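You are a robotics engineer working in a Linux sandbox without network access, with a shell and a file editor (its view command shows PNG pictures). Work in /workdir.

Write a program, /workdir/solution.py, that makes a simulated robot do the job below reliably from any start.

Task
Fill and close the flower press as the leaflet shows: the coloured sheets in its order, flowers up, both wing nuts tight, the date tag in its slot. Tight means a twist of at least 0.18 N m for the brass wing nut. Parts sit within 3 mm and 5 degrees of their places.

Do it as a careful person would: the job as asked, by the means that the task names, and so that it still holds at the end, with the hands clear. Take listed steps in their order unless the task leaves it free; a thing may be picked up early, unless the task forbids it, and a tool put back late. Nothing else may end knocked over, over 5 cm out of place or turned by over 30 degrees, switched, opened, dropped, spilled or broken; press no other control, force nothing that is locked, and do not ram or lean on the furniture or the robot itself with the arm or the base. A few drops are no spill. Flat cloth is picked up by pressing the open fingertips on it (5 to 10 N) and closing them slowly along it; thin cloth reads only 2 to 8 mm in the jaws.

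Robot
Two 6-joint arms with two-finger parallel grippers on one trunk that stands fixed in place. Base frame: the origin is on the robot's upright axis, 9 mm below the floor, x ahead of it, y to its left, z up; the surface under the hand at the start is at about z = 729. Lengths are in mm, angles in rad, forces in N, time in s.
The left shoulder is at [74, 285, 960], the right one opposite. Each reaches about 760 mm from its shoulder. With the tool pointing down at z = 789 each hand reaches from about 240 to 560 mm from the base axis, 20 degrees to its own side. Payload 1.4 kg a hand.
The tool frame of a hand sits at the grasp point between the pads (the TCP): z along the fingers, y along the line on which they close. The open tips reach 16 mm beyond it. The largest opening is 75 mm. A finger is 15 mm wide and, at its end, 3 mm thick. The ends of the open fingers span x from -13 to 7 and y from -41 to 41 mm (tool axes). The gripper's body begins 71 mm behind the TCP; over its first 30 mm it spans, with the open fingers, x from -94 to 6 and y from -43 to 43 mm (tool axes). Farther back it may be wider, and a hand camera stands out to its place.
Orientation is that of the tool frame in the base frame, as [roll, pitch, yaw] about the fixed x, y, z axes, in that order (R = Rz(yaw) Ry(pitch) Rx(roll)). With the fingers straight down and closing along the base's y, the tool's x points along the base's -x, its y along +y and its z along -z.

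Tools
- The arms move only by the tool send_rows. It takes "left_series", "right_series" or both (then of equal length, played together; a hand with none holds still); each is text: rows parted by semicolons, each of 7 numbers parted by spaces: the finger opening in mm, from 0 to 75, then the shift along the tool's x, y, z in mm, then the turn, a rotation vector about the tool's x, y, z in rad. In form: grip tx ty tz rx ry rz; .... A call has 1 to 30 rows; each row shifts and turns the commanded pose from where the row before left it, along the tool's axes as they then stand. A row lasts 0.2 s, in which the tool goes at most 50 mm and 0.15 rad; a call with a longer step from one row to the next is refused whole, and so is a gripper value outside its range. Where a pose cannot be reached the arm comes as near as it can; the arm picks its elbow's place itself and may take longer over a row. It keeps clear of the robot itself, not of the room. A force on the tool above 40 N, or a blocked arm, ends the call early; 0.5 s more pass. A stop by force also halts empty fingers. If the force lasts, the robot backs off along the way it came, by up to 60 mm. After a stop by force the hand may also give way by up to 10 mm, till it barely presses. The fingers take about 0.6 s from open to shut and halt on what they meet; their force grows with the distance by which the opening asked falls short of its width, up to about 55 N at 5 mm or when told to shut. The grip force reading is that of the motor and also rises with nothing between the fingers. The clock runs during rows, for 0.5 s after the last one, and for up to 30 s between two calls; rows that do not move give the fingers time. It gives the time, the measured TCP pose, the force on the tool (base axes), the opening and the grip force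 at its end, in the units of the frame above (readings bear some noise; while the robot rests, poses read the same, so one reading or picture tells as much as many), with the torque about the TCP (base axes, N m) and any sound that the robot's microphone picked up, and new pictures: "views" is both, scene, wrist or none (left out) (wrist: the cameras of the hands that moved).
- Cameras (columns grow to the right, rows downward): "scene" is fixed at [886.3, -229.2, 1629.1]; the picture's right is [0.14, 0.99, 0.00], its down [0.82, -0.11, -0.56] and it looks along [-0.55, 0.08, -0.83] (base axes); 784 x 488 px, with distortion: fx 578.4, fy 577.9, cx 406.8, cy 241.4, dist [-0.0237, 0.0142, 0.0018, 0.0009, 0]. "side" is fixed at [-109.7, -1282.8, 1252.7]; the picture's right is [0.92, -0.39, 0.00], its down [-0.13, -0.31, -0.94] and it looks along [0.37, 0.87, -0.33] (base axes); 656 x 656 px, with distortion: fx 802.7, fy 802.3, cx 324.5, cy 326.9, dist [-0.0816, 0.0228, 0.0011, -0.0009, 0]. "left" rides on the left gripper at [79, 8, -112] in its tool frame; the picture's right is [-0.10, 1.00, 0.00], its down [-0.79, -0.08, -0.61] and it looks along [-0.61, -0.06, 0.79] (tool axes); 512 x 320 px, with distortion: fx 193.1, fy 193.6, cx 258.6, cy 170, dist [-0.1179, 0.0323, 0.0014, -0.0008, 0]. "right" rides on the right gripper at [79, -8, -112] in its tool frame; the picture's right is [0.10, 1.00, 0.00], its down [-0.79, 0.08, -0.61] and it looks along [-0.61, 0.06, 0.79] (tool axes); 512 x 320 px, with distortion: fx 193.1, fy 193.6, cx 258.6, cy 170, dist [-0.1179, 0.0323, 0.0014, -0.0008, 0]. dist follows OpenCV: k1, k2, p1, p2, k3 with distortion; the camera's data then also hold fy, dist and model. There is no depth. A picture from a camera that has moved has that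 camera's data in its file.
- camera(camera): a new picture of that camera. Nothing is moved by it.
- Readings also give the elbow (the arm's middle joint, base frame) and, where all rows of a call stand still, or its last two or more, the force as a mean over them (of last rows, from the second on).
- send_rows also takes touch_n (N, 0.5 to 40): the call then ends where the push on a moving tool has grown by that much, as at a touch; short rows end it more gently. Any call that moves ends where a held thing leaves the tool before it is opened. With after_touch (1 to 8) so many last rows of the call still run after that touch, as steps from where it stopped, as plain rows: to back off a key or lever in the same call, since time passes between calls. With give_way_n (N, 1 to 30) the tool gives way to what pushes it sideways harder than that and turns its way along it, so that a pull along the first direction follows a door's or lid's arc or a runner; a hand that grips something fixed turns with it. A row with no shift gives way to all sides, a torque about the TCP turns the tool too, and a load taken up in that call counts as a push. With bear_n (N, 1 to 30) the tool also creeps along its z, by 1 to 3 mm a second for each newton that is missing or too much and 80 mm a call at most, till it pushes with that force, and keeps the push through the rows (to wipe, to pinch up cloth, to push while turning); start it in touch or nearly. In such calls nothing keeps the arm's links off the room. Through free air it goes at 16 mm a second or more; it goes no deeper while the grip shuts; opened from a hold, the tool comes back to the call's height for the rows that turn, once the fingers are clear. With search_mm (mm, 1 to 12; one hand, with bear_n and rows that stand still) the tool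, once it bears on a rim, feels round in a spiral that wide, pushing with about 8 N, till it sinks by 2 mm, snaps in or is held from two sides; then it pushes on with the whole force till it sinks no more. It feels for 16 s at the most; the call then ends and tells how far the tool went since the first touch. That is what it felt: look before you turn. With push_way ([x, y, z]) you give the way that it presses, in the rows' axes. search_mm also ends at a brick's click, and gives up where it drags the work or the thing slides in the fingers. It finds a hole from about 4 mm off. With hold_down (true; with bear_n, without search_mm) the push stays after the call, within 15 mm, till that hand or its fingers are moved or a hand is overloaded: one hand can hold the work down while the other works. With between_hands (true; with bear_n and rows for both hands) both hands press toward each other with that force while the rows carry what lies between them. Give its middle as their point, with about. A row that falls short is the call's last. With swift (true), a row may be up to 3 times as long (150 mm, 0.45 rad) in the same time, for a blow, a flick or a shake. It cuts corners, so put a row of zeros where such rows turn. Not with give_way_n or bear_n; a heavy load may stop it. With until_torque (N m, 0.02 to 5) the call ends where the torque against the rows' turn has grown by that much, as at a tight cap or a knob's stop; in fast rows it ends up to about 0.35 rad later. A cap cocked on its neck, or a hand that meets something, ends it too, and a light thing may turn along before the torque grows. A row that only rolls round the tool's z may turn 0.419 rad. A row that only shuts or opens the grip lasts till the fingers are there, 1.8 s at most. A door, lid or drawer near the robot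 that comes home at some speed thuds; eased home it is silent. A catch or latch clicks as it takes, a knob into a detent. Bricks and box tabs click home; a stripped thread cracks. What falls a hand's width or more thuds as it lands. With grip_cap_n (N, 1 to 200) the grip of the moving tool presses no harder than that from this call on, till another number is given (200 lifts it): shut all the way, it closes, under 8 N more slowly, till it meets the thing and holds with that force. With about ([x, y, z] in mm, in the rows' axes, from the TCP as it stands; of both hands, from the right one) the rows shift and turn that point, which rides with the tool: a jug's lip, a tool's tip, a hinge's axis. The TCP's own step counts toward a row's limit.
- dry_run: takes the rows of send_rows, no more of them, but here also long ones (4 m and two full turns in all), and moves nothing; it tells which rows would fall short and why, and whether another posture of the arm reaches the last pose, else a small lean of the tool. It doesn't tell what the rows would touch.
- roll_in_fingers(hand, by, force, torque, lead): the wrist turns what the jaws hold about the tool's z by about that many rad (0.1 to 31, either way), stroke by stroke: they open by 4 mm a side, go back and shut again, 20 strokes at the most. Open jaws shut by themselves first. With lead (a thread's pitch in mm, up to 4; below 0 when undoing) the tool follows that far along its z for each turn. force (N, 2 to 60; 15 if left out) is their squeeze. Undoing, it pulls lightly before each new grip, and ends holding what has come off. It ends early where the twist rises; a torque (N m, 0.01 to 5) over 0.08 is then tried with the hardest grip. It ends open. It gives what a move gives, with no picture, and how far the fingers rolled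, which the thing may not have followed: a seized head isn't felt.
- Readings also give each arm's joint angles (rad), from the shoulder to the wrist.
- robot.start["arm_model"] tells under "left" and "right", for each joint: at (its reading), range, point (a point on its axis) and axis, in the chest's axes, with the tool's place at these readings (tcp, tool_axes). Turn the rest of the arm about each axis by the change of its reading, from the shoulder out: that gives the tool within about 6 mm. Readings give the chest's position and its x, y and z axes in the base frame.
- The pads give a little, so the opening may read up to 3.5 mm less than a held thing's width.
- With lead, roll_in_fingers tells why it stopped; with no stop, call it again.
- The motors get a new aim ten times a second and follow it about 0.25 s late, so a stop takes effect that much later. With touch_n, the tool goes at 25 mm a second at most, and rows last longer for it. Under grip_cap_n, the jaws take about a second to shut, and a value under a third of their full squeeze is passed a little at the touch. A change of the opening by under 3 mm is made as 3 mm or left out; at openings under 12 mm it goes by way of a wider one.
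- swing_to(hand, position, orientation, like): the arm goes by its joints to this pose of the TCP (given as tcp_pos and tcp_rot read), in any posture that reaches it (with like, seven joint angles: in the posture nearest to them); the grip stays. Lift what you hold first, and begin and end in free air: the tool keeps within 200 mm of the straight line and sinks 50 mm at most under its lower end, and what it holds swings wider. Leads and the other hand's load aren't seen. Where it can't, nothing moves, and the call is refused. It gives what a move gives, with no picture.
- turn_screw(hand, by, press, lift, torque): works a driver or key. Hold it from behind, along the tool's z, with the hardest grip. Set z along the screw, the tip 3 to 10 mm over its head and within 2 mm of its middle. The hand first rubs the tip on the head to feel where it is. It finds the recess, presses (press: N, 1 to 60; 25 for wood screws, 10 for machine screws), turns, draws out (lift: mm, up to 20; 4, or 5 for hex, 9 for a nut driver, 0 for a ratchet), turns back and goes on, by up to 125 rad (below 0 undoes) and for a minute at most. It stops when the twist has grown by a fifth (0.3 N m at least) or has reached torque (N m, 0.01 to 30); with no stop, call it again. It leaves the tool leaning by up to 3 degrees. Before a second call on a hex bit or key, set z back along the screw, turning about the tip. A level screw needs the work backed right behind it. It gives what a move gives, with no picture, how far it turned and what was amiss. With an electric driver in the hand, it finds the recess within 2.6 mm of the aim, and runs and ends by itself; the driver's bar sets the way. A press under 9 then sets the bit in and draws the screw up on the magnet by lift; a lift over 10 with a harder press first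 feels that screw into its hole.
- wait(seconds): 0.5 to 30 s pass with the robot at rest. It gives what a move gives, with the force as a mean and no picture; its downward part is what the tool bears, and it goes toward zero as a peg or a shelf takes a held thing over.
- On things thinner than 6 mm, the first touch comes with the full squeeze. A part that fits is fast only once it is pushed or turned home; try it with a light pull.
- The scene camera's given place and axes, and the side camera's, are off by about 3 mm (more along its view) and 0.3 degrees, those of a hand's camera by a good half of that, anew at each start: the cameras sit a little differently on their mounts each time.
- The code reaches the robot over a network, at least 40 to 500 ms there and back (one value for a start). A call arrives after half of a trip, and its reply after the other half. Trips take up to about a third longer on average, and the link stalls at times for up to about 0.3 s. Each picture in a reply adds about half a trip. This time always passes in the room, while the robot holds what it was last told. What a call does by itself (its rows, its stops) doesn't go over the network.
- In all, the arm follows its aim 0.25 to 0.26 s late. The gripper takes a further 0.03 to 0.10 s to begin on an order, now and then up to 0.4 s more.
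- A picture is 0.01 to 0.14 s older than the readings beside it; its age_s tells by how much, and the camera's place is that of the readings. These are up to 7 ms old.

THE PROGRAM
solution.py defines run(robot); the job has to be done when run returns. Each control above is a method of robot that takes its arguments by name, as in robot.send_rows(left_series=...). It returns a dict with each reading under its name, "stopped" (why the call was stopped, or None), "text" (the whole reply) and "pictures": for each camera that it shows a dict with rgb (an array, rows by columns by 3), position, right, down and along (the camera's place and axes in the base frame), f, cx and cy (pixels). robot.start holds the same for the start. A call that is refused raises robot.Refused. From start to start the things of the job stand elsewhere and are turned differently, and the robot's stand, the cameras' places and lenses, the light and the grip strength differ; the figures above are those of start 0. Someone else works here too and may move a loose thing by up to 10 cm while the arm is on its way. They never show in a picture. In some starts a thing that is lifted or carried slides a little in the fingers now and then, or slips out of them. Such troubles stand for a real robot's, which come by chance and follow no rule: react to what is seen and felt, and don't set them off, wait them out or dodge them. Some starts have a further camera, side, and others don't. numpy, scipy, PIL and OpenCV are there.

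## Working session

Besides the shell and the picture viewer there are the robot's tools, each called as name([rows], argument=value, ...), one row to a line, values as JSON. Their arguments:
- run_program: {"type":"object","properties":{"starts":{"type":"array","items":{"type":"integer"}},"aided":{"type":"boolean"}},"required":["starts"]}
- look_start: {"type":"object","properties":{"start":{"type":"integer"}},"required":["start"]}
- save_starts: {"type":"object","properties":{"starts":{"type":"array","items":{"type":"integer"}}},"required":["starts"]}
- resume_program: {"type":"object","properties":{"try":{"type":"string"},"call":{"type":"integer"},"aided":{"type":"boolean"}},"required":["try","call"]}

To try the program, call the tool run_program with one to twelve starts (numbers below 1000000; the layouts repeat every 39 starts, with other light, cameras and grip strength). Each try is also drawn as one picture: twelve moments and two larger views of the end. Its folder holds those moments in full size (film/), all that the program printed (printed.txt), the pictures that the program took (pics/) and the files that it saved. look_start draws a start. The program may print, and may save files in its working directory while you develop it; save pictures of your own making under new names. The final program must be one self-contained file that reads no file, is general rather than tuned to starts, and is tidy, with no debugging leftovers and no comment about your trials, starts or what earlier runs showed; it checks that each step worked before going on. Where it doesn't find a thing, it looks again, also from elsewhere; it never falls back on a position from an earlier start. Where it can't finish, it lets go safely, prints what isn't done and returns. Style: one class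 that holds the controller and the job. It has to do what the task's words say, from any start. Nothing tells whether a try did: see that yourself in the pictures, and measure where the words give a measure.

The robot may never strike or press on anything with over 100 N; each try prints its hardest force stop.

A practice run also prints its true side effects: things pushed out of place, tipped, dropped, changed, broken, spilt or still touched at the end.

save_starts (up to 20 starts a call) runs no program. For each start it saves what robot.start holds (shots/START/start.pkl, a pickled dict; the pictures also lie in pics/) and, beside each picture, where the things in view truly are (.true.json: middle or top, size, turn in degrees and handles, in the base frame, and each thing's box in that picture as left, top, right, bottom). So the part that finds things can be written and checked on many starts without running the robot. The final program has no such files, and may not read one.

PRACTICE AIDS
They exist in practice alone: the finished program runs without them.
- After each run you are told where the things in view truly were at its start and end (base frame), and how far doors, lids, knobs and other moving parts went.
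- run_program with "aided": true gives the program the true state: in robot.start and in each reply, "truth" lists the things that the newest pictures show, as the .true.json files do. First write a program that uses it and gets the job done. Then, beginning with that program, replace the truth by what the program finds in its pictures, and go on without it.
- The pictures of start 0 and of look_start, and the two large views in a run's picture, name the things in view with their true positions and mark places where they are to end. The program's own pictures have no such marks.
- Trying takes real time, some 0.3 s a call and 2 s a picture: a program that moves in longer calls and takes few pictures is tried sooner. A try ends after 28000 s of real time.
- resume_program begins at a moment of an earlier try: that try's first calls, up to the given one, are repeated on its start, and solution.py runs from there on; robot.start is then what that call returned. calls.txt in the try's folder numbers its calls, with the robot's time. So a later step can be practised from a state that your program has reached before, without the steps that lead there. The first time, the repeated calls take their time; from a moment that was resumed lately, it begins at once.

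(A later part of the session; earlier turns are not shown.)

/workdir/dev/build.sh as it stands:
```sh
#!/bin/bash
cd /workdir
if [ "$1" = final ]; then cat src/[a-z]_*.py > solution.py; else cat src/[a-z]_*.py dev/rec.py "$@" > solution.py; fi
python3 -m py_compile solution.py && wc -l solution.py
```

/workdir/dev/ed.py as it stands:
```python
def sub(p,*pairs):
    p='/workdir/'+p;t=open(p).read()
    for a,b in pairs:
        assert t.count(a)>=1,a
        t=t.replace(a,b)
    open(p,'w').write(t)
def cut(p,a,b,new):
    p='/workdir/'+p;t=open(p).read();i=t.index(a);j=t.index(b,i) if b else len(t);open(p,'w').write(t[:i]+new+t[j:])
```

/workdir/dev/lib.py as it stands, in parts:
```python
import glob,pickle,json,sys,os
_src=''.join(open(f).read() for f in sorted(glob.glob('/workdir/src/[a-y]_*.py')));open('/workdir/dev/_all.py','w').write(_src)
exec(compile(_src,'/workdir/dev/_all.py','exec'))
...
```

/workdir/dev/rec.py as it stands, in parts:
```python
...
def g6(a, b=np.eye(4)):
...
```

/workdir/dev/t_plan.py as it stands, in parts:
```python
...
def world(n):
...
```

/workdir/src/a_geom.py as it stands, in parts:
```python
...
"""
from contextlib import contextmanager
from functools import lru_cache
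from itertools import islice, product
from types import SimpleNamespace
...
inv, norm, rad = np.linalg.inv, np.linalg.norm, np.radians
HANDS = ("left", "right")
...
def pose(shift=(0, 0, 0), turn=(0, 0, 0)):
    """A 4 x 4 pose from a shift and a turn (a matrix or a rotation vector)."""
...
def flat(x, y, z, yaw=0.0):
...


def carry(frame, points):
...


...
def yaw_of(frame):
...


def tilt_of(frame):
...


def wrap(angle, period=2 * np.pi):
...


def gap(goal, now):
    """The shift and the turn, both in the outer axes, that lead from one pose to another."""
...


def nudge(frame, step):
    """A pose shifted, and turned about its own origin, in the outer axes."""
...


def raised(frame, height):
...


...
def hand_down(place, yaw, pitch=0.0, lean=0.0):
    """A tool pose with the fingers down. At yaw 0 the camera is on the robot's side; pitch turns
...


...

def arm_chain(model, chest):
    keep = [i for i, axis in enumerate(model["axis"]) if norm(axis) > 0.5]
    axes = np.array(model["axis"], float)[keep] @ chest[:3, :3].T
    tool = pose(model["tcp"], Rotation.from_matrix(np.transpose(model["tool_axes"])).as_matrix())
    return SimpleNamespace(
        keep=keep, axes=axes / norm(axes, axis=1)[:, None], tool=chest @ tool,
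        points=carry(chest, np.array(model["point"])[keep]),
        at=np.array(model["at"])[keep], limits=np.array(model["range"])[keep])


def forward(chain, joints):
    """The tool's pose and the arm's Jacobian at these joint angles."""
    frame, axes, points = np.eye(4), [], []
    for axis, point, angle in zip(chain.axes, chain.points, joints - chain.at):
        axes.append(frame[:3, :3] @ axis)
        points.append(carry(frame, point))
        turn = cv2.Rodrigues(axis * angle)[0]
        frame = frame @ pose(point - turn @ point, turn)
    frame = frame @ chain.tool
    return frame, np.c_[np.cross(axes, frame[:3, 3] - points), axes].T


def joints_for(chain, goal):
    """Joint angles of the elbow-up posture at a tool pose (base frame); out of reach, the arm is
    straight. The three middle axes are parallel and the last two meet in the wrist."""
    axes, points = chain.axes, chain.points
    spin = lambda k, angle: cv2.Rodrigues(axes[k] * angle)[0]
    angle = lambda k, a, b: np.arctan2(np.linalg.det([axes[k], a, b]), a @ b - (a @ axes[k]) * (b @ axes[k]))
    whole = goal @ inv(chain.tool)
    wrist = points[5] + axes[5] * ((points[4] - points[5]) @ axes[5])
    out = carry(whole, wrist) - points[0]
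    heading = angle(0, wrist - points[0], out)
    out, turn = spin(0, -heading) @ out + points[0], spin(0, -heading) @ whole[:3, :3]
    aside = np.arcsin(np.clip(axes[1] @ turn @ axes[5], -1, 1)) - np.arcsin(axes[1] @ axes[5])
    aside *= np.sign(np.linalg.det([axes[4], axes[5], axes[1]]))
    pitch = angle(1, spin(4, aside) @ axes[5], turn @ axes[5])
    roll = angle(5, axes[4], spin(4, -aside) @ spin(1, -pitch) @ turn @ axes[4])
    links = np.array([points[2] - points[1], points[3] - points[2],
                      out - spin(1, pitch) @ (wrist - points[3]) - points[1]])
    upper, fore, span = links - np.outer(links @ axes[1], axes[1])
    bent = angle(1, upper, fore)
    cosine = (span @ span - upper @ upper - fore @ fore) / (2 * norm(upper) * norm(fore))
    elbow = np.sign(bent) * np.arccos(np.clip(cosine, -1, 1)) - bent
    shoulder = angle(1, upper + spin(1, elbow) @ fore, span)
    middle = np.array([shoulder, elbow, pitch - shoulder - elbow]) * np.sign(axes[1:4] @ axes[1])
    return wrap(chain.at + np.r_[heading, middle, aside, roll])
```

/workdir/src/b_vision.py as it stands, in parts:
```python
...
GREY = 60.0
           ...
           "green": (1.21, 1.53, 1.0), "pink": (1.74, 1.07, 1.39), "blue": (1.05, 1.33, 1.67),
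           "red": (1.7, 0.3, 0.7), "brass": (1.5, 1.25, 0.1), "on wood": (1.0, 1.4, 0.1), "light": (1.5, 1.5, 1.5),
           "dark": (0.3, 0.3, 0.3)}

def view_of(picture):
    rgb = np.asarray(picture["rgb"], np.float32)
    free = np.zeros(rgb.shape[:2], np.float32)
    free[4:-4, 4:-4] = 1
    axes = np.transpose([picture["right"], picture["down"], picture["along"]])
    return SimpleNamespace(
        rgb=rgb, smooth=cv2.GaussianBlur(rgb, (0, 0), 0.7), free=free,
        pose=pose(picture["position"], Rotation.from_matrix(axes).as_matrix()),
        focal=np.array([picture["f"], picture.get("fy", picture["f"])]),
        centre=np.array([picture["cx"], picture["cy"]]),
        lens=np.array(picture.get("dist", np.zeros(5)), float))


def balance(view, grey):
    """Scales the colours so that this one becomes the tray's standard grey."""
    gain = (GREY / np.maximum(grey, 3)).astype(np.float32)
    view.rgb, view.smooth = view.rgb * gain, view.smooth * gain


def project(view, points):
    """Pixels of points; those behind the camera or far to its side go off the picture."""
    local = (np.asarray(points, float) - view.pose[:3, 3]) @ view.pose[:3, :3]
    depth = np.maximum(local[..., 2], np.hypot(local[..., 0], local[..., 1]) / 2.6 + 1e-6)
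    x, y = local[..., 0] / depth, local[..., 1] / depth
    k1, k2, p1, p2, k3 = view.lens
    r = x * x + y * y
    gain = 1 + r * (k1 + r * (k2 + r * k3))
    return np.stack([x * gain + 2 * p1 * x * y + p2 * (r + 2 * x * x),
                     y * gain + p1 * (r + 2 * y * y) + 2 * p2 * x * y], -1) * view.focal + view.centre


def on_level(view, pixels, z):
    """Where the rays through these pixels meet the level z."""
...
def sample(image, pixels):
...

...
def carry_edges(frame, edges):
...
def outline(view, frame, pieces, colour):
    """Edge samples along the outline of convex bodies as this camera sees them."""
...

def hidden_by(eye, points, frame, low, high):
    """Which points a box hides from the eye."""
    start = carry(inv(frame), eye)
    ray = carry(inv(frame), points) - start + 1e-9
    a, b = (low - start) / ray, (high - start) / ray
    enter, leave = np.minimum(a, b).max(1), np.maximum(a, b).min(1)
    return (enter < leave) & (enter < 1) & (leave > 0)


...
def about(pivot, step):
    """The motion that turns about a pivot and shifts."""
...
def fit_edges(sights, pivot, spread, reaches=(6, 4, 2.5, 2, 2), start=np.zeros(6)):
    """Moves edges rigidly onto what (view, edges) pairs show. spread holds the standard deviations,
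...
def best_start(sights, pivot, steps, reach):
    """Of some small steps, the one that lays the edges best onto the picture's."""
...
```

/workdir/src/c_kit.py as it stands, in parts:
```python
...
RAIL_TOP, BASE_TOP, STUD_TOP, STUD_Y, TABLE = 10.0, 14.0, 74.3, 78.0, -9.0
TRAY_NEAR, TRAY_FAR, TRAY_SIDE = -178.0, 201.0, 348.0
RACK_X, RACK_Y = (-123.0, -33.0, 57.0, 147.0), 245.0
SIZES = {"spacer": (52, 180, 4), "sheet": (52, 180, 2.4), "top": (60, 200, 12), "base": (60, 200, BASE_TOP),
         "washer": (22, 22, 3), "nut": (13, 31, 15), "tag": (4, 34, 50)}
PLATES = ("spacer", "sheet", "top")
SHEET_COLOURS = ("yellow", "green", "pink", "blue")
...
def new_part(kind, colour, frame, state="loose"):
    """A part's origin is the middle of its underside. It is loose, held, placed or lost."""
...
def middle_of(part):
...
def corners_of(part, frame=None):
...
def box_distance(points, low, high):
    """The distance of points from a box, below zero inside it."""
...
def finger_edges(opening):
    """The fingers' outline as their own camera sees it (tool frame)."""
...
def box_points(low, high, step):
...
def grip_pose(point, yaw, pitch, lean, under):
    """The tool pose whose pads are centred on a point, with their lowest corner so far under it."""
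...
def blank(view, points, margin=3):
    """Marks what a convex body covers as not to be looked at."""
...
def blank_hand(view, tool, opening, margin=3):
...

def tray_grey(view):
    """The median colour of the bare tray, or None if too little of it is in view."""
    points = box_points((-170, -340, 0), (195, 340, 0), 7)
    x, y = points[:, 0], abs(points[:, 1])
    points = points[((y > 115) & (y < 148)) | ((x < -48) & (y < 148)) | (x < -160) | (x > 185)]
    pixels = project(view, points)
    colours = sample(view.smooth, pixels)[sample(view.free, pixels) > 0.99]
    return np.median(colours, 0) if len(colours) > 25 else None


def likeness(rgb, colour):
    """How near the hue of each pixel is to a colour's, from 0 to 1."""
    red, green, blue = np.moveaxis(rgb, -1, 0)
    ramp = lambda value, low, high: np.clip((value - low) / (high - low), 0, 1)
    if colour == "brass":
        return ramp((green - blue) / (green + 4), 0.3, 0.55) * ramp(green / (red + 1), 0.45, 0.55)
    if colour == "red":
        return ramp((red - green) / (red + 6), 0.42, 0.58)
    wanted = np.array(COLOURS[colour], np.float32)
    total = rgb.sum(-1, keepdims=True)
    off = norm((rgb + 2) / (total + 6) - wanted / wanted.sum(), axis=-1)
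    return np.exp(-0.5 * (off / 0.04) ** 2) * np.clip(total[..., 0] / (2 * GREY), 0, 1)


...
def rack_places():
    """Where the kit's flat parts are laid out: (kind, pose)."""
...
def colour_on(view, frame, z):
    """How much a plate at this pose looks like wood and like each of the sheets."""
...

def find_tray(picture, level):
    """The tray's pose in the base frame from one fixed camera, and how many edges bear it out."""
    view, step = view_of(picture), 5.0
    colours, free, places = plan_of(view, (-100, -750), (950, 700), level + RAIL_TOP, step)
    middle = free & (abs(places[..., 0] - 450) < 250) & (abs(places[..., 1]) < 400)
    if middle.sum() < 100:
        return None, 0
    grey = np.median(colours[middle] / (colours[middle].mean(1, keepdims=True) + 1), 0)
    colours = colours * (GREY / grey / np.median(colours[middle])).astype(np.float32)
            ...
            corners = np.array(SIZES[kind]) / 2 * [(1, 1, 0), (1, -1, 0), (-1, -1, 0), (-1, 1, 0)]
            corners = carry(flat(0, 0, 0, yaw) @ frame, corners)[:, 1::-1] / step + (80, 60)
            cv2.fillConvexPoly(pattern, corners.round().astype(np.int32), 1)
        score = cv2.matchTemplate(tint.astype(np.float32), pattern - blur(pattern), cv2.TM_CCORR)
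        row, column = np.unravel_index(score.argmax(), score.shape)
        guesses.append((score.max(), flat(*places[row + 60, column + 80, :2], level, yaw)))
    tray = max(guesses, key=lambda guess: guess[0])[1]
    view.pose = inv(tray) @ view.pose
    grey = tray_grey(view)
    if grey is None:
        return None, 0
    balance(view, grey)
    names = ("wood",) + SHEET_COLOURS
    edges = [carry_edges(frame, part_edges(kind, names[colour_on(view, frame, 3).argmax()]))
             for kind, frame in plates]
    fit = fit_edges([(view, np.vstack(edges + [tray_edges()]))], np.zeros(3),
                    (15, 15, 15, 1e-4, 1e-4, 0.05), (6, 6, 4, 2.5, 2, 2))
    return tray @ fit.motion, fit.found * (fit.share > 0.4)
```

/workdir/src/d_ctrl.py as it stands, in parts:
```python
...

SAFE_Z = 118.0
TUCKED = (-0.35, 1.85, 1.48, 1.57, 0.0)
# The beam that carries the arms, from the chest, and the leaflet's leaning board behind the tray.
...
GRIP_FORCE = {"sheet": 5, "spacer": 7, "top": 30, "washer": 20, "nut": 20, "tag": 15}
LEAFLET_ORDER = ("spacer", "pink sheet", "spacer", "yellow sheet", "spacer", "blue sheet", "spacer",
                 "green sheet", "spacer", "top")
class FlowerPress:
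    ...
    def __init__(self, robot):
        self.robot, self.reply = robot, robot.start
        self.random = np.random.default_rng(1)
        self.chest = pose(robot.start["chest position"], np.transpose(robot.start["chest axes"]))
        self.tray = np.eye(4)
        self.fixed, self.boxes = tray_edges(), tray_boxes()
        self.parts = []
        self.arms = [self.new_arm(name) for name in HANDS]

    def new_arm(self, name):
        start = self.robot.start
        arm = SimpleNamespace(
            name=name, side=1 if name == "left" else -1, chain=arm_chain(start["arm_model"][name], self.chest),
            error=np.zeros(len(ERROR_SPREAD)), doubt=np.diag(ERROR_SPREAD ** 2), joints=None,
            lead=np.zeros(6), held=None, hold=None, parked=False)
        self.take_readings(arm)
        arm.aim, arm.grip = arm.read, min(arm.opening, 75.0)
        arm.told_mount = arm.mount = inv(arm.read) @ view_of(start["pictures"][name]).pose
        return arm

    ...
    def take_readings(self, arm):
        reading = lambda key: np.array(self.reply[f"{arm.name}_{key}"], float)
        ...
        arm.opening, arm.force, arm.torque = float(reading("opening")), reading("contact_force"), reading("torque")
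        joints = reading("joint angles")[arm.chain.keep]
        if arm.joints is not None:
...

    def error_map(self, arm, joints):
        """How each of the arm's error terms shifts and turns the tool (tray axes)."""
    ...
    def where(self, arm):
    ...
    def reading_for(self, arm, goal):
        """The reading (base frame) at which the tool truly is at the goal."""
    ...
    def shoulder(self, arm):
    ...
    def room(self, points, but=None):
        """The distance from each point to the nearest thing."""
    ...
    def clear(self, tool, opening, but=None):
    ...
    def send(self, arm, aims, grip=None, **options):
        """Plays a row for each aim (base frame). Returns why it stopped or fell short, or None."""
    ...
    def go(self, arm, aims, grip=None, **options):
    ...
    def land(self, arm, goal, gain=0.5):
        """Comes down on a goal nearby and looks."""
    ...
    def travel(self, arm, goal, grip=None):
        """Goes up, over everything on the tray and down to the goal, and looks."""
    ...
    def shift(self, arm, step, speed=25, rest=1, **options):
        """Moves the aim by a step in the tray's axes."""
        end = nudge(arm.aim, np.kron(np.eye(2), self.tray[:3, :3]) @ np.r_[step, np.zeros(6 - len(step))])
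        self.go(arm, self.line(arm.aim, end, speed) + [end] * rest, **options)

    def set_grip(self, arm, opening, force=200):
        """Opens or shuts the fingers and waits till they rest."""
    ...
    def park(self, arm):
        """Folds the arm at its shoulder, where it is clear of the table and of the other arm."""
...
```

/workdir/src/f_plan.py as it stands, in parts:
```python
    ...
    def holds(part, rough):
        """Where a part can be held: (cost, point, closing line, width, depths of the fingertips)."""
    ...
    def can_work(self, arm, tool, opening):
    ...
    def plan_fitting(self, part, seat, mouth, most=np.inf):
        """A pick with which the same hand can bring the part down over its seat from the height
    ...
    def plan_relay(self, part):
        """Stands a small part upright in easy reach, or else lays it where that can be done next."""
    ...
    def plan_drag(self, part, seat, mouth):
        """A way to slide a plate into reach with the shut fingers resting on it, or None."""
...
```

```bash
cd /workdir && cat > src/e_look.py <<'EOF'

    # ------------------------------------------------------------ looking

    def in_view(self, view, edges, but=None):
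        """Those of the edges that no part hides."""
        for part in self.parts:
            if part is not but and part.state != "lost" and len(edges):
                margin = (3, 3, 2) if part.state == "held" else (2, 2, 0)
                edges = edges[~hidden_by(view.pose[:3, 3], edges[:, :3], part.pose,
                                         part.low - margin + (0, 0, 0.3), part.high + margin)]
        return edges

    def edges_of(self, view, part):
        if len(part.edges):
            return self.in_view(view, carry_edges(part.pose, part.edges), part)
        return self.in_view(view, outline(view, part.pose, part.pieces, part.colour), part)

    def landmarks(self, view):
        still = [part for part in self.parts if part.state in ("loose", "placed") and len(part.edges)]
        return [(view, np.vstack([self.in_view(view, self.fixed)] + [self.edges_of(view, part) for part in still]))]

    def place_view(self, arm, view):
        view.tool = self.where(arm)
        view.pose = view.tool @ arm.mount
        if arm.held:
            arm.held.pose = view.tool @ arm.hold

    def look(self, arm):
        """Takes a picture with a hand's camera and corrects the hand's pose by it."""
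        view = view_of(self.robot.camera(camera=arm.name)["pictures"][arm.name])
        arm.read, view.opening = view.pose @ inv(arm.told_mount), arm.opening
        self.place_view(arm, view)
        blank_hand(view, view.tool, arm.opening, 7 if arm.mount is arm.told_mount else 2)
        balance(view)
        terms = self.error_map(arm, arm.joints)
        doubt = terms @ arm.doubt @ terms.T
        sights, pivot = self.landmarks(view), view.tool[:3, 3]
        fit = fit_edges(sights, pivot, 9 * doubt)
        if fit.share < 0.8:
            wide = doubt + np.diag([3, 3, 3, 0.015, 0.015, 0.015]) ** 2
            start = best_start(sights, pivot, self.random.multivariate_normal(np.zeros(6), wide, 8000), 60)
            fit = max(fit, fit_edges(sights, pivot, 9 * wide, (10, 6, 4, 2.5, 2, 2), start), key=lambda f: f.found)
        view.fit, view.sure = fit, fit.share > 0.55 and fit.found > 25
        if view.sure:
            noise = fit.covariance + np.diag([0.1, 0.1, 0.15, 0.001, 0.001, 0.0005]) ** 2
            gain = arm.doubt @ terms.T @ inv(doubt + noise)
            arm.error = arm.error + gain @ gap(inv(fit.motion) @ view.tool, view.tool)
            arm.doubt = arm.doubt - gain @ terms @ arm.doubt
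            self.place_view(arm, view)
        return view

    def overviews(self):
        """Views of the fixed cameras, with the arms out of the way."""
        for arm in self.arms:
            self.park(arm)
        for name in self.fixed_cameras:
            view = view_of(self.robot.camera(camera=name)["pictures"][name])
            view.pose = inv(self.tray) @ view.pose
            balance(view)
            fit = fit_edges(self.landmarks(view), np.zeros(3), (5, 5, 5, 0.005, 0.005, 0.005))
            view.pose = inv(fit.motion) @ view.pose
            yield view

    def calibrate(self, arm, views):
        """Finds how the camera sits on the hand from the fingers' outline."""
        sights = [(SimpleNamespace(**{**vars(view), "pose": arm.mount, "free": np.ones_like(view.free)}),
                   finger_edges(view.opening)) for view in views]
        fit = fit_edges(sights, np.zeros(3), (2, 2, 2, 1e-4, 1e-4, 1e-4), (8, 6, 4, 2.5, 2, 2))
        if fit.share < 0.3:
            raise RuntimeError(f"the {arm.name} camera doesn't show its fingers")
        arm.mount = inv(fit.motion) @ arm.mount
        arm.error[6:9] += fit.step[:3]

    def refit(self, part, views, spread, wide=False):
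        """Moves a part onto its edges in the views, if enough of them are there. Returns their
        share, or else 0."""
        before, start = part.pose, np.zeros(6)
        spread = np.diag(np.square(spread)) if np.ndim(spread) == 1 else spread
        for reaches in ((5, 3.5, 2.5, 2), (2, 2))[:2 if wide else 1]:
            sights, pivot = [(view, self.edges_of(view, part)) for view in views], middle_of(part)
            if wide and part.pose is before:
                start = best_start(sights, pivot, self.random.multivariate_normal(start, spread, 4000), 40)
            fit, start = fit_edges(sights, pivot, spread, reaches, start), np.zeros(6)
            part.pose = fit.motion @ part.pose
        part.fit = fit
        if fit.share > 0.5 and fit.found > 8:
            return fit.share
        part.pose = before
        return 0

    def watch(self, arm, view):
        """Checks that the hand still has its part, and measures how that lies in the fingers."""
        part, axes = arm.held, np.kron(np.eye(2), view.tool[:3, :3])
        if arm.opening < 0.3 * arm.width:
            raise RuntimeError(f"the {part.name} slipped out of the fingers")
        steady = (1, 0.5, 1, 0.02, 0.02, 0.02) if part.kind in PLATES else (0.2, 0.3, 0.1, 0.01, 0.01, 0.02)
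        expected, found = part.pose, []
        for spread, wide in ((steady, False), ((5, 0.5, 5, 0.03, 0.15, 0.03), True)):
            part.pose = expected
            share = self.refit(part, [view], axes @ np.diag(np.square(spread)) @ axes.T, wide)
            found.append((share * (0.85 if wide else 1), part.pose))
        share, part.pose = max(found, key=lambda fit: fit[0])
        if not share:
            raise RuntimeError(f"the {part.name} doesn't lie in the fingers as it should")
        arm.hold = inv(view.tool) @ part.pose

    # ------------------------------------------------------------ finding the parts

    def marks(self, view, part):
        """How much each pixel speaks for the part, from -1 to 1; 0 where known things could mislead."""
        rest = SimpleNamespace(**{**vars(view), "free": view.free.copy()})
        for other in self.parts:
            alike = other.colour == part.colour or (other.kind == "sheet" and part.kind not in PLATES)
            if alike and other is not part and other.state != "lost":
                blank(rest, corners_of(other), 1)
        for y in (STUD_Y, -STUD_Y):
            blank(rest, box_points((-3, y - 3, self.stack_top), (3, y + 3, STUD_TOP), 99), 1)
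        return (2 * likeness(view.smooth, part.colour) - 1) * rest.free

    def traces(self, view, part):
        """Places on the table that show the part's colour over about its size, the likeliest first."""
        _, _, stats, centres = cv2.connectedComponentsWithStats((self.marks(view, part) > 0).astype(np.uint8))
        found = []
        for area, centre in zip(stats[1:, cv2.CC_STAT_AREA], centres[1:]):
            ray = np.linspace(*(on_level(view, centre, z)[0] for z in (STUD_TOP, TABLE)), 50)
            size = area * (norm(ray[-10] - view.pose[:3, 3]) / view.focal[0]) ** 2 / np.sort(SIZES[part.kind])[1:].prod()
            if area > 5 and 0.06 < size < 4:
                place = ray[np.argmax(self.room(ray, part) < 5)]
                if box_distance(place, *WORK_AREA) < 0:
                    found.append((abs(np.log(size / 0.7)), place))
        return [place for _, place in sorted(found, key=lambda trace: trace[0])]

    def viewpoints(self, place, distances):
        """An arm and up to two poses of it, well apart, from which its camera sees a place."""
        for arm in sorted(self.arms, key=lambda arm: norm(self.shoulder(arm) - place)):
            options = [(z / 40 + abs(pitch) / 25 + abs(y) / 50 + x / 100,
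                        hand_down(place, rad(yaw), rad(pitch)) @ pose((-x, -y, -z)))
                       for yaw, pitch, (x, y), z in product(range(-120, 121, 30), (0, 25, -25, 50),
                                                            ((10, 0), (40, 60), (40, -60)), distances)]
            way = lambda tool: (tool @ arm.mount)[:3, 3] - place
            apart = lambda a, b: min(norm(way(a) / norm(way(a)) - way(b) / norm(way(b))), 0.7)
            chosen = []
            for _ in range(2):
                options.sort(key=lambda option: option[0] - sum(8 * apart(option[1], tool) for tool in chosen))
                chosen += islice((tool for _, tool in options if tool[2, 3] > place[2] + 40 and self.can_work(arm, tool, 75)
                                  and self.clear(raised(tool, -8), 75)
                                  and len(self.in_view(SimpleNamespace(pose=tool @ arm.mount), place[None]))), 1)
            if chosen:
                return arm, chosen
        return None, []

    def recognise(self, part, views, place):
        """Finds the part's pose near a place, first by its silhouette and then by its edges."""
        before, size, middle = part.pose, norm(part.high - part.low), (part.low + part.high) / 2
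        windows = [window(view, self.marks(view, part), place, size) for view in views]
        score = lambda frame: sum(covered(*seen, frame @ pose(-middle), part.pieces) for seen in windows)
        level = [flat(*place, yaw) for yaw in rad(np.arange(0, 180, 10))]
        turned = [pose(place, turn) for turn in Rotation.random(600, random_state=0).as_matrix()
                  if part.kind not in PLATES or turn[2, 2] > 0.6]
        spread, found = np.r_[[size / 10] * 3, [0.25] * 3], []
        for frame in sorted(level, key=score)[-1:] + sorted(turned, key=score)[-5:]:
            best = score(frame)
            for scale in np.geomspace(1, 0.1, 200):
                other = nudge(frame, self.random.normal(0, spread * scale))
                best, frame = max((best, frame), (score(other), other), key=lambda guess: guess[0])
            part.pose = frame @ pose(-middle)
            share = [self.refit(part, views, (3, 3, 3, 0.2, 0.2, 0.2)) for _ in range(3)][-1]
            found.append((share * score(part.pose @ pose(middle)), share, part.pose))
        merit, share, frame = max(found, key=lambda guess: guess[0])
        if merit <= 0 or share < 0.65:
            part.pose = before
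            return False
        if part.kind in PLATES + ("washer",) and frame[2, 2] < 0:
            frame = frame @ about(middle, (0, 0, 0, np.pi, 0, 0))
        part.pose = min((frame, frame @ flat(0, 0, 0, np.pi)), key=lambda twin: norm(gap(twin, before)[3:]))
        part.state = "loose"
        self.bed(part, views)
        return True

    def bed(self, part, views):
        """Sets a part that lies about level exactly onto what bears it."""
        level = flat(*part.pose[:3, 3], yaw_of(part.pose))
        foot = carry(level, box_points(*np.outer((-0.7, 0.7), part.pieces[0].max(0) * (1, 1, 0)), 4))
        drop = next((z for z in np.arange(3, -3, -0.1) if self.room(foot + (0, 0, z), part).min() <= 0), 3)
        if drop < 3 and tilt_of(part.pose) < (0.03 if part.kind in PLATES else 0.12):
            part.pose = raised(level, drop)
            self.refit(part, views, SLIDING)

    def close_views(self, place, distances):
        arm, tools = self.viewpoints(place, distances)
        return (self.travel(arm, tool, 75) for tool in tools)

    def find(self, part, views=()):
        """Looks for a part in these views, then around its last place, then from everywhere."""
        part.state, tried = "lost", []
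        around = [] if views else self.close_views(np.r_[part.pose[:2, 3], self.stack_top + 5], (60, 100))
        places = (np.array([x, y, 10.0]) for x, y in product((-140, 110), (-130, -270, 130, 270)))
        everywhere = (view for place in places for view in self.close_views(place, (110, 150)))
        for view in chain(views, around, self.overviews(), everywhere):
            for place in self.traces(view, part)[:3]:
                if all(norm(place - other) > 15 for other in tried):
                    tried.append(place)
                    close = list(self.close_views(place, (90, 130) if part.kind in PLATES else (45, 80, 120)))
                    nearby = sorted((p for near in close for p in self.traces(near, part)), key=lambda p: norm(p - place))
                    if nearby and self.recognise(part, close, nearby[0]):
                        return
        raise LookupError(f"the {part.name} is nowhere to be seen")
EOF
cat > src/g_job.py <<'EOF'

    # ------------------------------------------------------------ handling

    def approach(self, plan):
        """Brings the fingers down to the planned grasp, following the part as the camera shows it."""
        arm, part, planned = plan.arm, plan.part, plan.part.pose
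        view = self.travel(arm, raised(part.pose @ plan.grasp, 28), plan.opening)
        for attempt in range(6):
            if not self.refit(part, [view], SLIDING) or norm(gap(part.pose, planned)[:3]) > 6:
                part.state = "lost"
                raise RuntimeError(f"the {part.name} isn't where it was")
            step = gap(part.pose @ plan.grasp, view.tool)
            if attempt and norm(step[:2]) < 0.8 + 0.3 * attempt:
                return self.shift(arm, (0, 0, step[2]), 40, rest=2)
            view = self.land(arm, raised(part.pose @ plan.grasp, min(part.high[2] + 9, 18)))
        raise RuntimeError(f"the {arm.name} hand doesn't settle over the {part.name}")

    def take(self, plan):
        arm, part = plan.arm, plan.part
        self.approach(plan)
        self.set_grip(arm, 0, GRIP_FORCE[part.kind])
        arm.held, arm.hold, arm.width, arm.origin = part, inv(plan.grasp), plan.width, part.pose
        part.state = "held"
        if abs(arm.opening - plan.width) > (0.7 * plan.width if plan.rough else min(4, 0.7 * plan.width)):
            self.release(arm, plan.opening)
            raise RuntimeError(f"the fingers didn't close on the {part.name} as they should")
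        slid = gap(inv(self.look(arm).tool) @ arm.origin, arm.hold)
        arm.hold = nudge(arm.hold, slid * (1, 0, 1, 0, 1, 0))
        self.shift(arm, (0, 0, 20), 50)
        if not plan.rough:
            self.watch(arm, self.look(arm))

    def release(self, arm, opening):
        part, arm.held = arm.held, None
        part.pose, part.state = self.where(arm) @ arm.hold, "lost"
        self.set_grip(arm, opening)
        self.shift(arm, (0, 0, 20), 60)

    def set_down(self, arm, frame):
        """Lowers the held part to a pose and lets go of it."""
        goal = frame @ inv(arm.hold)
        self.travel(arm, raised(goal, 25))
        view = self.land(arm, raised(goal, 12))
        self.shift(arm, (0, 0, gap(goal, view.tool)[2]), 30, rest=2)
        self.release(arm, min(arm.opening + 10, 75))

    def insert(self, plan, seat):
        """Lines the held part up over the studs or the slot, lowers it there and lets go."""
        arm, part = plan.arm, plan.part
        ends = np.outer((1, -1), (0, STUD_Y if part.kind in PLATES else 17 if part.kind == "tag" else 0, 0))
        goal = lambda height: raised(plan.over, height) @ inv(arm.hold)
        self.watch(arm, self.travel(arm, goal(14)))
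        for attempt in range(12):
            if self.margin(arm, goal(3), arm.opening) < 0 or not self.clear(goal(-9), arm.opening):
                break
            self.watch(arm, self.land(arm, goal(3)))
            if abs(carry(part.pose, ends) - carry(plan.over, ends))[:, :2].max() < 0.5 + 0.06 * attempt:
                self.shift(arm, (0, 0, gap(raised(plan.over, -9), part.pose)[2]), 15, rest=2)
                self.watch(arm, self.look(arm))
                if (carry(part.pose, ends) - carry(plan.over, ends))[:, 2].max() < -6:
                    return self.lower(plan, seat)
                self.shift(arm, (0, 0, 20), 40)
                self.watch(arm, self.look(arm))
        raise RuntimeError(f"the {part.name} doesn't go in")

    def lower(self, plan, seat):
        """Leads the part on toward its seat as far as the fingers have room, and lets go."""
        arm, tool = plan.arm, self.where(plan.arm)
        drops = np.arange(gap(seat, plan.part.pose)[2], 0, 1.0)
        drop = next((z for z in drops if self.margin(arm, raised(tool, z), plan.opening) > 0
                     and all(self.clear(raised(tool, z - 1), gape) for gape in (arm.opening, plan.opening))), 0)
        self.shift(arm, (0, 0, drop), 40, rest=2)
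        self.release(arm, plan.opening)

    def drag(self, plan):
        self.approach(plan)
        plan.part.state = "lost"
        self.shift(plan.arm, (0, 0, -3), rest=2)
        self.shift(plan.arm, plan.step, 40)
        plan.part.pose = nudge(plan.part.pose, plan.step)
        self.shift(plan.arm, (0, 0, 25), 60)

    def is_seated(self, part, seat, views):
        """Whether the views show the part on its seat. If so, it counts as placed."""
        before = part.pose
        part.pose = flat(*seat[:3, 3], yaw_of(before))
        seen = self.refit(part, views, (1, 1, 2, 0.03, 0.03, 0.03) if part.kind in PLATES else (0.4, 0.4, 2, 0.02, 0.02, 0.1))
        askew = abs(wrap(yaw_of(part.pose), np.pi)) * (part.kind not in ("washer", "nut"))
        if seen and norm(gap(part.pose, seat)[:3]) < 2.8 and max(tilt_of(part.pose), askew) < rad(4):
            part.pose, part.state = flat(*seat[:3, 3], yaw_of(part.pose)), "placed"
            self.refit(part, views, np.multiply(SLIDING, 0.1))
            return True
        part.pose = before
        return False

    def let_go(self):
        """Puts back what a hand still holds."""
        for arm in self.arms:
            if arm.held and arm.opening > 0.3 * arm.width:
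                with suppress(RuntimeError):
                    self.set_down(arm, raised(arm.origin, 0.5))
            if arm.held:
                with suppress(RuntimeError):
                    self.release(arm, min(arm.opening + 10, 75))

    # ------------------------------------------------------------ tightening

    def arc(self, arm, grasp, place, first, last):
        """Aims that lead a grasp round the upright line through a place, from one yaw to another."""
        yaws = np.linspace(first, last, int(abs(last - first) / 0.13) + 2)[1:]
        return [nudge(self.reading_for(arm, flat(*place, yaw) @ grasp), arm.lead) for yaw in yaws]

    def tighten(self, nut, seat):
        """Screws a nut down stroke by stroke, till it sits on its washer and bears the twist."""
        arm, grasp, lowest, highest = self.plan_strokes(nut)
        yaw = None
        for _ in range(20):
            first = highest - (highest - yaw_of(nut.pose)) % np.pi
            nut.pose = flat(*nut.pose[:3, 3], first)
            if yaw is None:
                self.travel(arm, raised(nut.pose @ grasp, 20), 46)
            else:
                self.go(arm, self.arc(arm, grasp, nut.pose[:3, 3] + (0, 0, 10), yaw, first))
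            view = self.land(arm, nut.pose @ grasp)
            if not self.refit(nut, [view], (0.2, 0.2, 0.5, 1e-3, 1e-3, 0.15)):
                raise RuntimeError("the nut isn't between the fingers")
            self.set_grip(arm, 0)
            if abs(arm.opening - 29.5) > 3:
                self.set_grip(arm, 46)
                raise RuntimeError("the fingers missed the nut's wings")
            place = nut.pose[:3, 3] - (0, 0, 1)
            stopped = self.send(arm, self.arc(arm, grasp, place, first, lowest + 0.25), until_torque=0.15)
            yaw = yaw_of(self.where(arm) @ inv(grasp))
            while stopped and arm.torque[2] < TIGHT_READING and yaw > lowest:
                yaw -= 0.04
                self.go(arm, self.arc(arm, grasp, place, yaw, yaw) * 3)
            tight = stopped and arm.torque[2] >= TIGHT_READING
            yaw = yaw_of(self.where(arm) @ inv(grasp))
            nut.pose = flat(*nut.pose[:3, 3] - (0, 0, THREAD_PITCH * (first - yaw) / (2 * np.pi)), yaw)
            if stopped:
                self.go(arm, self.arc(arm, grasp, place, yaw, yaw))
            self.set_grip(arm, 46)
            if tight:
                self.shift(arm, (0, 0, 20), 60)
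                if self.is_seated(nut, seat, [self.look(arm)]):
                    return
        raise RuntimeError("the nut doesn't get tight")

    # ------------------------------------------------------------ the job

    def survey(self):
        """Finds the tray, the true places of the hands and their cameras, and all parts."""
        pictures = self.robot.start["pictures"]
        for _ in range(3):
            tray, merit = max((find_tray(pictures[name], TABLE_HEIGHT) for name in self.fixed_cameras),
                              key=lambda found: found[1])
            if merit:
                break
            for arm in self.arms:
                self.park(arm)
            pictures = {name: self.robot.camera(camera=name)["pictures"][name] for name in self.fixed_cameras}
        else:
            raise LookupError("the tray is nowhere to be seen")
        self.tray, views = tray, []
        self.parts = [new_part("base", "wood", np.eye(4), "placed"), new_part("tag", "red", flat(PEG_X, 0, 0))]
        self.parts += [new_part("washer", "brass", flat(PEG_X, y, 9)) for y in (55, -55)]
        overviews = [view_of(pictures[name]) for name in self.fixed_cameras]
        for view in overviews:
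            view.pose = inv(tray) @ view.pose
            balance(view)
        self.parts += name_plates(overviews)
        for arm in self.arms[::-1]:
            own = [self.travel(arm, hand_down((x, y * arm.side, z), rad(yaw) * arm.side), grip)
                   for x, y, z, yaw, grip in ((-60, 230, 190, 0, 75), (-30, 245, 125, 70, 40), (-70, 80, 125, 0, 10))]
            if not own[-1].sure:
                raise RuntimeError(f"the {arm.name} camera doesn't show the tray")
            self.calibrate(arm, own)
            views += [view for view in own if view.sure]
        self.parts[4:] = name_plates(views)
        for part in self.parts[1:]:
            if not self.refit(part, views, np.multiply(SLIDING, 0.1)):
                part.state = "lost"
        self.parts += [new_part("nut", "brass", np.eye(4), "lost") for _ in range(2)]
        for part in self.parts:
            if part.state == "lost":
                self.find(part, views)

    def advance(self, part, seat, mouth):
        """Takes a part one step nearer to its seat: into reach, upright, or onto the seat."""
        if part.state == "lost":
            self.find(part)
            if norm(gap(part.pose, seat)[:3]) < 2.8 and tilt_of(part.pose) < rad(4):
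                part.state = "placed"
                return
        plate = part.kind in PLATES
        plan = self.plan_fitting(part, seat, mouth, 3.9 if plate else np.inf)
        if plate and not plan:
            plan = self.plan_drag(part, seat, mouth)
            if plan:
                return self.drag(plan)
            plan = self.plan_fitting(part, seat, mouth)
        if plan:
            self.take(plan)
            self.insert(plan, seat)
            self.is_seated(part, seat, [self.look(plan.arm)])
            return
        plan = None if plate else self.plan_relay(part)
        if not plan:
            part.state = "lost"
            raise RuntimeError(f"no hand can take the {part.name} as it lies")
        self.take(plan)
        self.set_down(plan.arm, plan.over)

    def install(self, name, seat, mouth=STUD_TOP):
        """Brings a part of this name onto a seat, and returns it."""
        free = [part for part in self.parts if part.name == name and part.state != "placed"]
        part = min(free, key=lambda p: p.pose[0, 3] if p.kind in PLATES else -p.pose[1, 3] * seat[1, 3])
        for _ in range(10):
            try:
                self.advance(part, seat, mouth)
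            except RuntimeError as trouble:
                print(f"Trying again: {trouble}.")
                self.let_go()
            if part.state == "placed":
                return part
        raise RuntimeError(f"the {name} can't be put in its place")

    def run(self):
        todo = list(LEAFLET_ORDER) + ["washer", "washer", "nut", "nut", "tag"]
        try:
            self.survey()
            while todo:
                name, y = todo[0], STUD_Y * (1 if len(todo) % 2 else -1)
                if name == "tag":
                    self.install(name, flat(0, 0, self.stack_top - SLOT_DEPTH), self.stack_top)
                elif name == "nut":
                    nut = self.install(name, flat(0, y, THREAD_START))
                    self.tighten(nut, flat(0, y, self.stack_top + SIZES["washer"][2]))
                elif name == "washer":
                    self.install(name, flat(0, y, self.stack_top))
                else:
                    self.stack_top += self.install(name, flat(0, 0, self.stack_top)).high[2]
                todo.pop(0)
        except (RuntimeError, LookupError, self.robot.Refused) as trouble:
            print(f"Stopped: {trouble}. Not done: {', '.join(todo)}.")
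            self.let_go()
        for arm in self.arms:
            with suppress(RuntimeError):
                self.park(arm)
EOF
python3 - <<'EOF'
import sys;sys.path.insert(0,'/workdir/dev')
from ed import *
sub('src/a_geom.py',('from contextlib import contextmanager','from contextlib import contextmanager, suppress'),('import islice, product','import chain, islice, product'),
 ('def forward(chain, joints)','def forward(links, joints)'))
t=open('/workdir/src/a_geom.py').read()
t=t.replace('def forward(links, joints)','def forward(linkage, joints)').replace('def joints_for(chain, goal)','def joints_for(linkage, goal)').replace('chain.','linkage.').replace('def arm_chain','def arm_linkage')
open('/workdir/src/a_geom.py','w').write(t)
sub('src/d_ctrl.py',('arm.chain','arm.linkage'),('chain=arm_chain','linkage=arm_linkage'),
 ('        self.tray = np.eye(4)\n','        self.fixed_cameras = [name for name in robot.start["pictures"] if name not in HANDS]\n        self.tray = flat(450, 0, TABLE_HEIGHT)  # Until the tray is found, this serves only to park the arms.\n'),
 ('        self.parts = []\n','        self.parts, self.stack_top = [], BASE_TOP\n'),
 ('SAFE_Z = 118.0\n','TABLE_HEIGHT = 730.0\nSAFE_Z = 118.0\nWORK_AREA = np.array([(-225, -450, -20), (320, 438, 90)])\nSLIDING = (3, 3, 0.01, 1e-4, 1e-4, 0.1)\nTIGHT_READING = 0.35\n'),
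 ('''        end = nudge(arm.aim, np.kron(np.eye(2), self.tray[:3, :3]) @ np.r_[step, np.zeros(6 - len(step))])
''','''        now = self.where(arm)
        end = nudge(arm.aim, gap(self.reading_for(arm, nudge(now, step)), self.reading_for(arm, now)))
'''),('held=None, hold=None,','held=None, hold=None, width=0, origin=None,'))
cut('src/b_vision.py','def balance(view, grey)','def project','')
sub('src/b_vision.py',('''"brass": (1.5, 1.25, 0.1), "on wood": (1.0, 1.4, 0.1), "light": (1.5, 1.5, 1.5),
           "dark"''','''"brass": (1.05, 1.4, 0.1), "light": (1.5, 1.5, 1.5), "dark"'''),
('def hidden_by(','''def window(view, marks, place, size):
    """A small picture of the marks around a place, and the view that goes with it."""
    scale = 36 * ((place - view.pose[:3, 3]) @ view.pose[:3, 2]) / (size * view.focal[0])
    offset = 32 - scale * project(view, place)
    zoomed = SimpleNamespace(pose=view.pose, lens=view.lens, focal=view.focal * scale, centre=view.centre * scale + offset)
    return zoomed, cv2.warpAffine(marks, np.c_[np.eye(2) * scale, offset], (64, 64))


def covered(view, marks, frame, pieces):
    """The sum of the marks under the silhouette of convex bodies."""
    mask = np.zeros(marks.shape, np.uint8)
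    for piece in pieces:
        corners = np.clip(project(view, carry(frame, piece)) * 16, -1e5, 1e5).astype(np.int32)
        cv2.fillConvexPoly(mask, cv2.convexHull(corners), 1, shift=4)
    return (marks * mask).sum()


def hidden_by('''))
cut('src/c_kit.py','def tray_grey(view)','def likeness','''def balance(view):
    """Scales the colours so that the bare tray, or else the picture's median, is of the standard grey."""
    points = box_points((-170, -340, 0), (195, 340, 0), 7)
    x, y = points[:, 0], abs(points[:, 1])
    pixels = project(view, points[((y > 115) & (y < 148)) | ((x < -48) & (y < 148)) | (x < -160) | (x > 185)])
    colours = sample(view.smooth, pixels)[sample(view.free, pixels) > 0.99]
    grey = np.median(colours, 0) if len(colours) > 25 else np.median(view.smooth, (0, 1))
    view.smooth = view.smooth * (GREY / np.maximum(grey, 3)).astype(np.float32)


''')
sub('src/c_kit.py',('''    grey = tray_grey(view)
    if grey is None:
        return None, 0
    balance(view, grey)
''','    balance(view)\n'),
('RACK_X, RACK_Y = (-123.0, -33.0, 57.0, 147.0), 245.0\n','RACK_X, RACK_Y, PEG_X = (-123.0, -33.0, 57.0, 147.0), 245.0, -113.0\nTHREAD_START, THREAD_PITCH, SLOT_DEPTH = 62.5, 1.0, 10.0\n'),
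('def find_tray(','''def name_plates(views):
    """The plates on the racks, with each sheet's colour as the views show it."""
    sheets = [frame for kind, frame in rack_places() if kind == "sheet"]
    votes = np.array([sum(colour_on(view, frame, 3)[1:] for view in views) for frame in sheets])
    order = max(permutations(range(4)), key=lambda order: votes[range(4), order].sum())
    return [new_part("sheet", SHEET_COLOURS[k], frame) for k, frame in zip(order, sheets)] + [
        new_part(kind, "wood", frame) for kind, frame in rack_places() if kind != "sheet"]


def find_tray('''))
sub('src/a_geom.py',('islice, product','islice, permutations, product'))
sub('src/b_vision.py',('rgb=rgb, smooth','smooth'))
open('/workdir/src/f_plan.py','a').write('''
    def plan_strokes(self, nut):
        """An arm, its grasp on the nut's wing tips, and the range of yaws through which it can lead
        the nut. The hand is pitched so that its wrist stays about over the stud."""
        yaws, found = rad(np.arange(-175, 176, 5)), []
        for arm, pitch in product(self.arms, (12, 18, 24, 30, 6, 0)):
            grasp = grip_pose((0, 0, 10.7), 0, rad(pitch), 0, 7.5)
            free = np.array([self.margin(arm, raised(flat(*nut.pose[:3, 3], yaw), 10) @ grasp, 46) > 0.05 for yaw in yaws])
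            run = max(np.split(yaws, np.flatnonzero(~free)), key=len)[1:]
            if len(run) > 37:
                found.append((min(len(run), 43) - abs(pitch - 12) / 6, arm, grasp, run[0], run[-1]))
        if not found:
            raise RuntimeError("no hand can turn the nut by half a turn")
        return max(found, key=lambda plan: plan[0])[1:]
''')
EOF
sed -i 's/arm_chain/arm_linkage/' dev/lib.py
cat > dev/t_stroke.py <<'EOF'
from t_plan import *
for n in range(39):
    s=world(n);o=[]
    for y in (78,-78):
        try:
            a,g,lo,hi=s.plan_strokes(new_part('nut','brass',flat(0,y,62.5)));o.append('%s p%.0f %.0f..%.0f'%(a.name[0],np.degrees(-np.arcsin(g[2,0])),np.degrees(lo),np.degrees(hi)))
        except RuntimeError: o.append('FAIL')
    print(n,s.tray[:2,3].round(),*o,end=' | ')
EOF
cd dev && OMP_NUM_THREADS=1 python3 t_stroke.py
```

```text
0 [ 409. -173.] r p12 -80..145 r p12 -100..125 | 1 [502.   7.] l p12 -140..85 r p12 -85..140 | 2 [513. -53.] FAIL r p12 -95..130 | 3 [398. -24.] l p12 -155..70 r p12 -90..140 | 4 [529.  16.] l p12 -135..85 FAIL | 5 [ 501. -149.] r p12 -80..145 r p12 -100..130 | 6 [407. -22.] l p12 -155..70 r p12 -90..135 | 7 [430. -94.] l p12 -160..65 r p12 -100..125 | 8 [421. -51.] l p12 -155..70 r p12 -90..135 | 9 [421. -15.] l p12 -145..80 r p12 -80..145 | 10 [500. -67.] FAIL r p12 -95..130 | 11 [355. -55.] l p12 -155..70 r p12 -85..140 | 12 [359.  -8.] l p12 -155..70 l p12 -170..60 | 13 [515. -20.] l p12 -145..80 r p12 -95..135 | 14 [371.  53.] l p12 -145..80 l p12 -160..65 | 15 [403. -69.] l p12 -160..70 r p12 -95..130 | 16 [479.  59.] l p12 -140..85 r p12 -85..140 | 17 [374.  33.] l p12 -150..75 l p12 -165..60 | 18 [462. -41.] l p12 -155..70 r p12 -95..130 | 19 [ 474. -127.] r p12 -85..145 r p12 -100..125 | 20 [451. -74.]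 l p12 -150..75 r p12 -90..135 | 21 [ 479. -139.] r p12 -75..150 r p12 -95..130 | 22 [492. -69.] FAIL r p12 -95..135 | 23 [ 418. -156.] r p12 -75..150 r p12 -95..130 | 24 [394.  57.] l p12 -145..80 l p12 -160..65 | 25 [ 502. -177.] r p12 -85..140 r p12 -100..125 | 26 [521.  23.] l p12 -140..85 FAIL | 27 [440.  17.] l p12 -140..85 r p12 -80..145 | 28 [ 427. -182.] r p12 -80..145 r p12 -100..125 | 29 [464. -27.] l p12 -150..75 r p12 -95..130 | 30 [348. -94.] l p12 -155..70 r p12 -85..140 | 31 [478.  20.] l p12 -135..90 r p12 -80..145 | 32 [453.   1.] l p12 -135..90 r p12 -75..150 | 33 [429. -31.] l p12 -150..75 r p12 -90..140 | 34 [428.  -6.] l p12 -150..75 r p12 -90..140 | 35 [ 440. -138.] r p12 -75..150 r p12 -95..135 | 36 [ 479. -157.] r p12 -80..145 r p12 -95..130 | 37 [439. -21.] l p12 -140..85 r p12 -80..145 | 38 [444.  -1.] l p12 -145..85 r p12 -85..145 | 
```

```bash
cd /workdir && cat > dev/hook.py <<'EOF'
import os, functools
_out = open('dbg.txt', 'w')
def _P(s, *a): print('%d t%.0f' % (s.robot.n + getattr(s, 'n0', 0), s.reply.get('t', 0)), *a, file=_out, flush=True)
def _f(v): return '[' + ' '.join('%.1f' % x for x in v) + ']'
def _tool(T):
    y, l, p = Rotation.from_matrix(T[:3, :3]).as_euler('ZXY', degrees=True); return _f(np.r_[T[:3, 3], y, wrap(180 - p, 360), -l])
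def _wrap(name, after=None, before=None):
    f = getattr(FlowerPress, name)
    def g(s, *a, **k):
        if before: before(s, *a, **k)
        try: r = f(s, *a, **k)
        except RuntimeError as e: _P(s, '!!', name, e); raise
        if after: after(s, r, *a, **k)
        return r
    setattr(FlowerPress, name, g)
def _state(s): return {k: v for k, v in vars(s).items() if k not in ('robot', 'reply', 'fixed', 'boxes')}
def _look(s, v, arm):
    _P(s, ' look', arm.name[0], _tool(v.tool), 'n%d %.2f' % (v.fit.found, v.fit.share), 'inn', _f(-v.fit.step[:3]), 'o%.1f' % arm.opening, 'F', _f(arm.force), 'tz%.2f' % arm.torque[2])
    pickle.dump((dict({k: x for k, x in vars(v).items() if k not in ('smooth', 'free')}, arm=arm.name, mount=arm.mount, hold=arm.hold), [(p.kind, p.colour, p.pose, p.state) for p in s.parts], s.stack_top), open('v%04d.pkl' % s.robot.n, 'wb'))
def _save(s, *a, **k):
    _P(s, '=====', a[0] if isinstance(a[0], str) else 'tighten'); pickle.dump(_state(s), open('s%04d.pkl' % (s.robot.n + getattr(s, 'n0', 0)), 'wb'))
_wrap('look', _look)
_wrap('refit', lambda s, r, p, v, sp, wide=False: _P(s, '   refit' + 'W' * wide, p.name, _f(g6(p.pose)), 'n%d %.2f' % (p.fit.found, p.fit.share), 'step', _f(np.r_[p.fit.step[:3], np.degrees(p.fit.step[3:])])) if p.state != 'lost' or np.ndim(sp) > 1 or sp[3] != .2 else 0)
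_wrap('install', before=_save); _wrap('tighten', before=_save)
_wrap('approach', before=lambda s, p: _P(s, 'approach', p.arm.name, p.part.name, _tool(p.part.pose @ p.grasp), p.opening, getattr(p, 'step', '')))
_wrap('insert', before=lambda s, p, seat: _P(s, 'insert', _tool(p.over @ p.grasp)))
_wrap('shift', before=lambda s, a, st, *x, **k: _P(s, '  shift', _f(st)))
_wrap('set_grip', lambda s, r, a, o, *x: _P(s, '  grip', o, a.opening, s.reply[a.name + '_grasp_force'], 'tz%.2f' % a.torque[2]), lambda s, a, o, *x: _P(s, '  pre-open', _tool(s.where(a)), 'F', _f(a.force), 'T', a.torque) if o else 0)
_wrap('is_seated', lambda s, r, p, *a: _P(s, 'seated', r, _f(g6(p.pose))))
_wrap('find', before=lambda s, p, *a: _P(s, 'find', p.name))
_wrap('traces', lambda s, r, *a: _P(s, '  traces', *map(_f, r[:4])))
_wrap('recognise', lambda s, r, p, *a: _P(s, 'recognise', r, p.name, _f(g6(p.pose)), 'tilt %.0f' % np.degrees(tilt_of(p.pose))))
EOF
dev/build.sh dev/hook.py; cat runs/012_start9/printed.txt | tail -5; ls runs/012_start9/pics | head; head -5 runs/012_start9/calls.txt
```

```text
1541 solution.py
12 -86.1 [-0.02, -0.08, 0.32] 29.0 55.5 [] 
13 -87.3 [0.0, -0.13, 0.3] 29.0 55.3 [] 
14 -87.3 [0.0, -0.1, 0.27] 29.0 55.3 [] 
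15 -87.6 [0.0, -0.07, 0.24] 29.0 55.2 [] 
calls 18 real 55 s, of it robot 55 s
190_right.json
190_right.png
1 2.6 s send_rows
2 4.7 s send_rows
3 4.7 s camera
4 8.0 s send_rows
5 8.1 s camera
```

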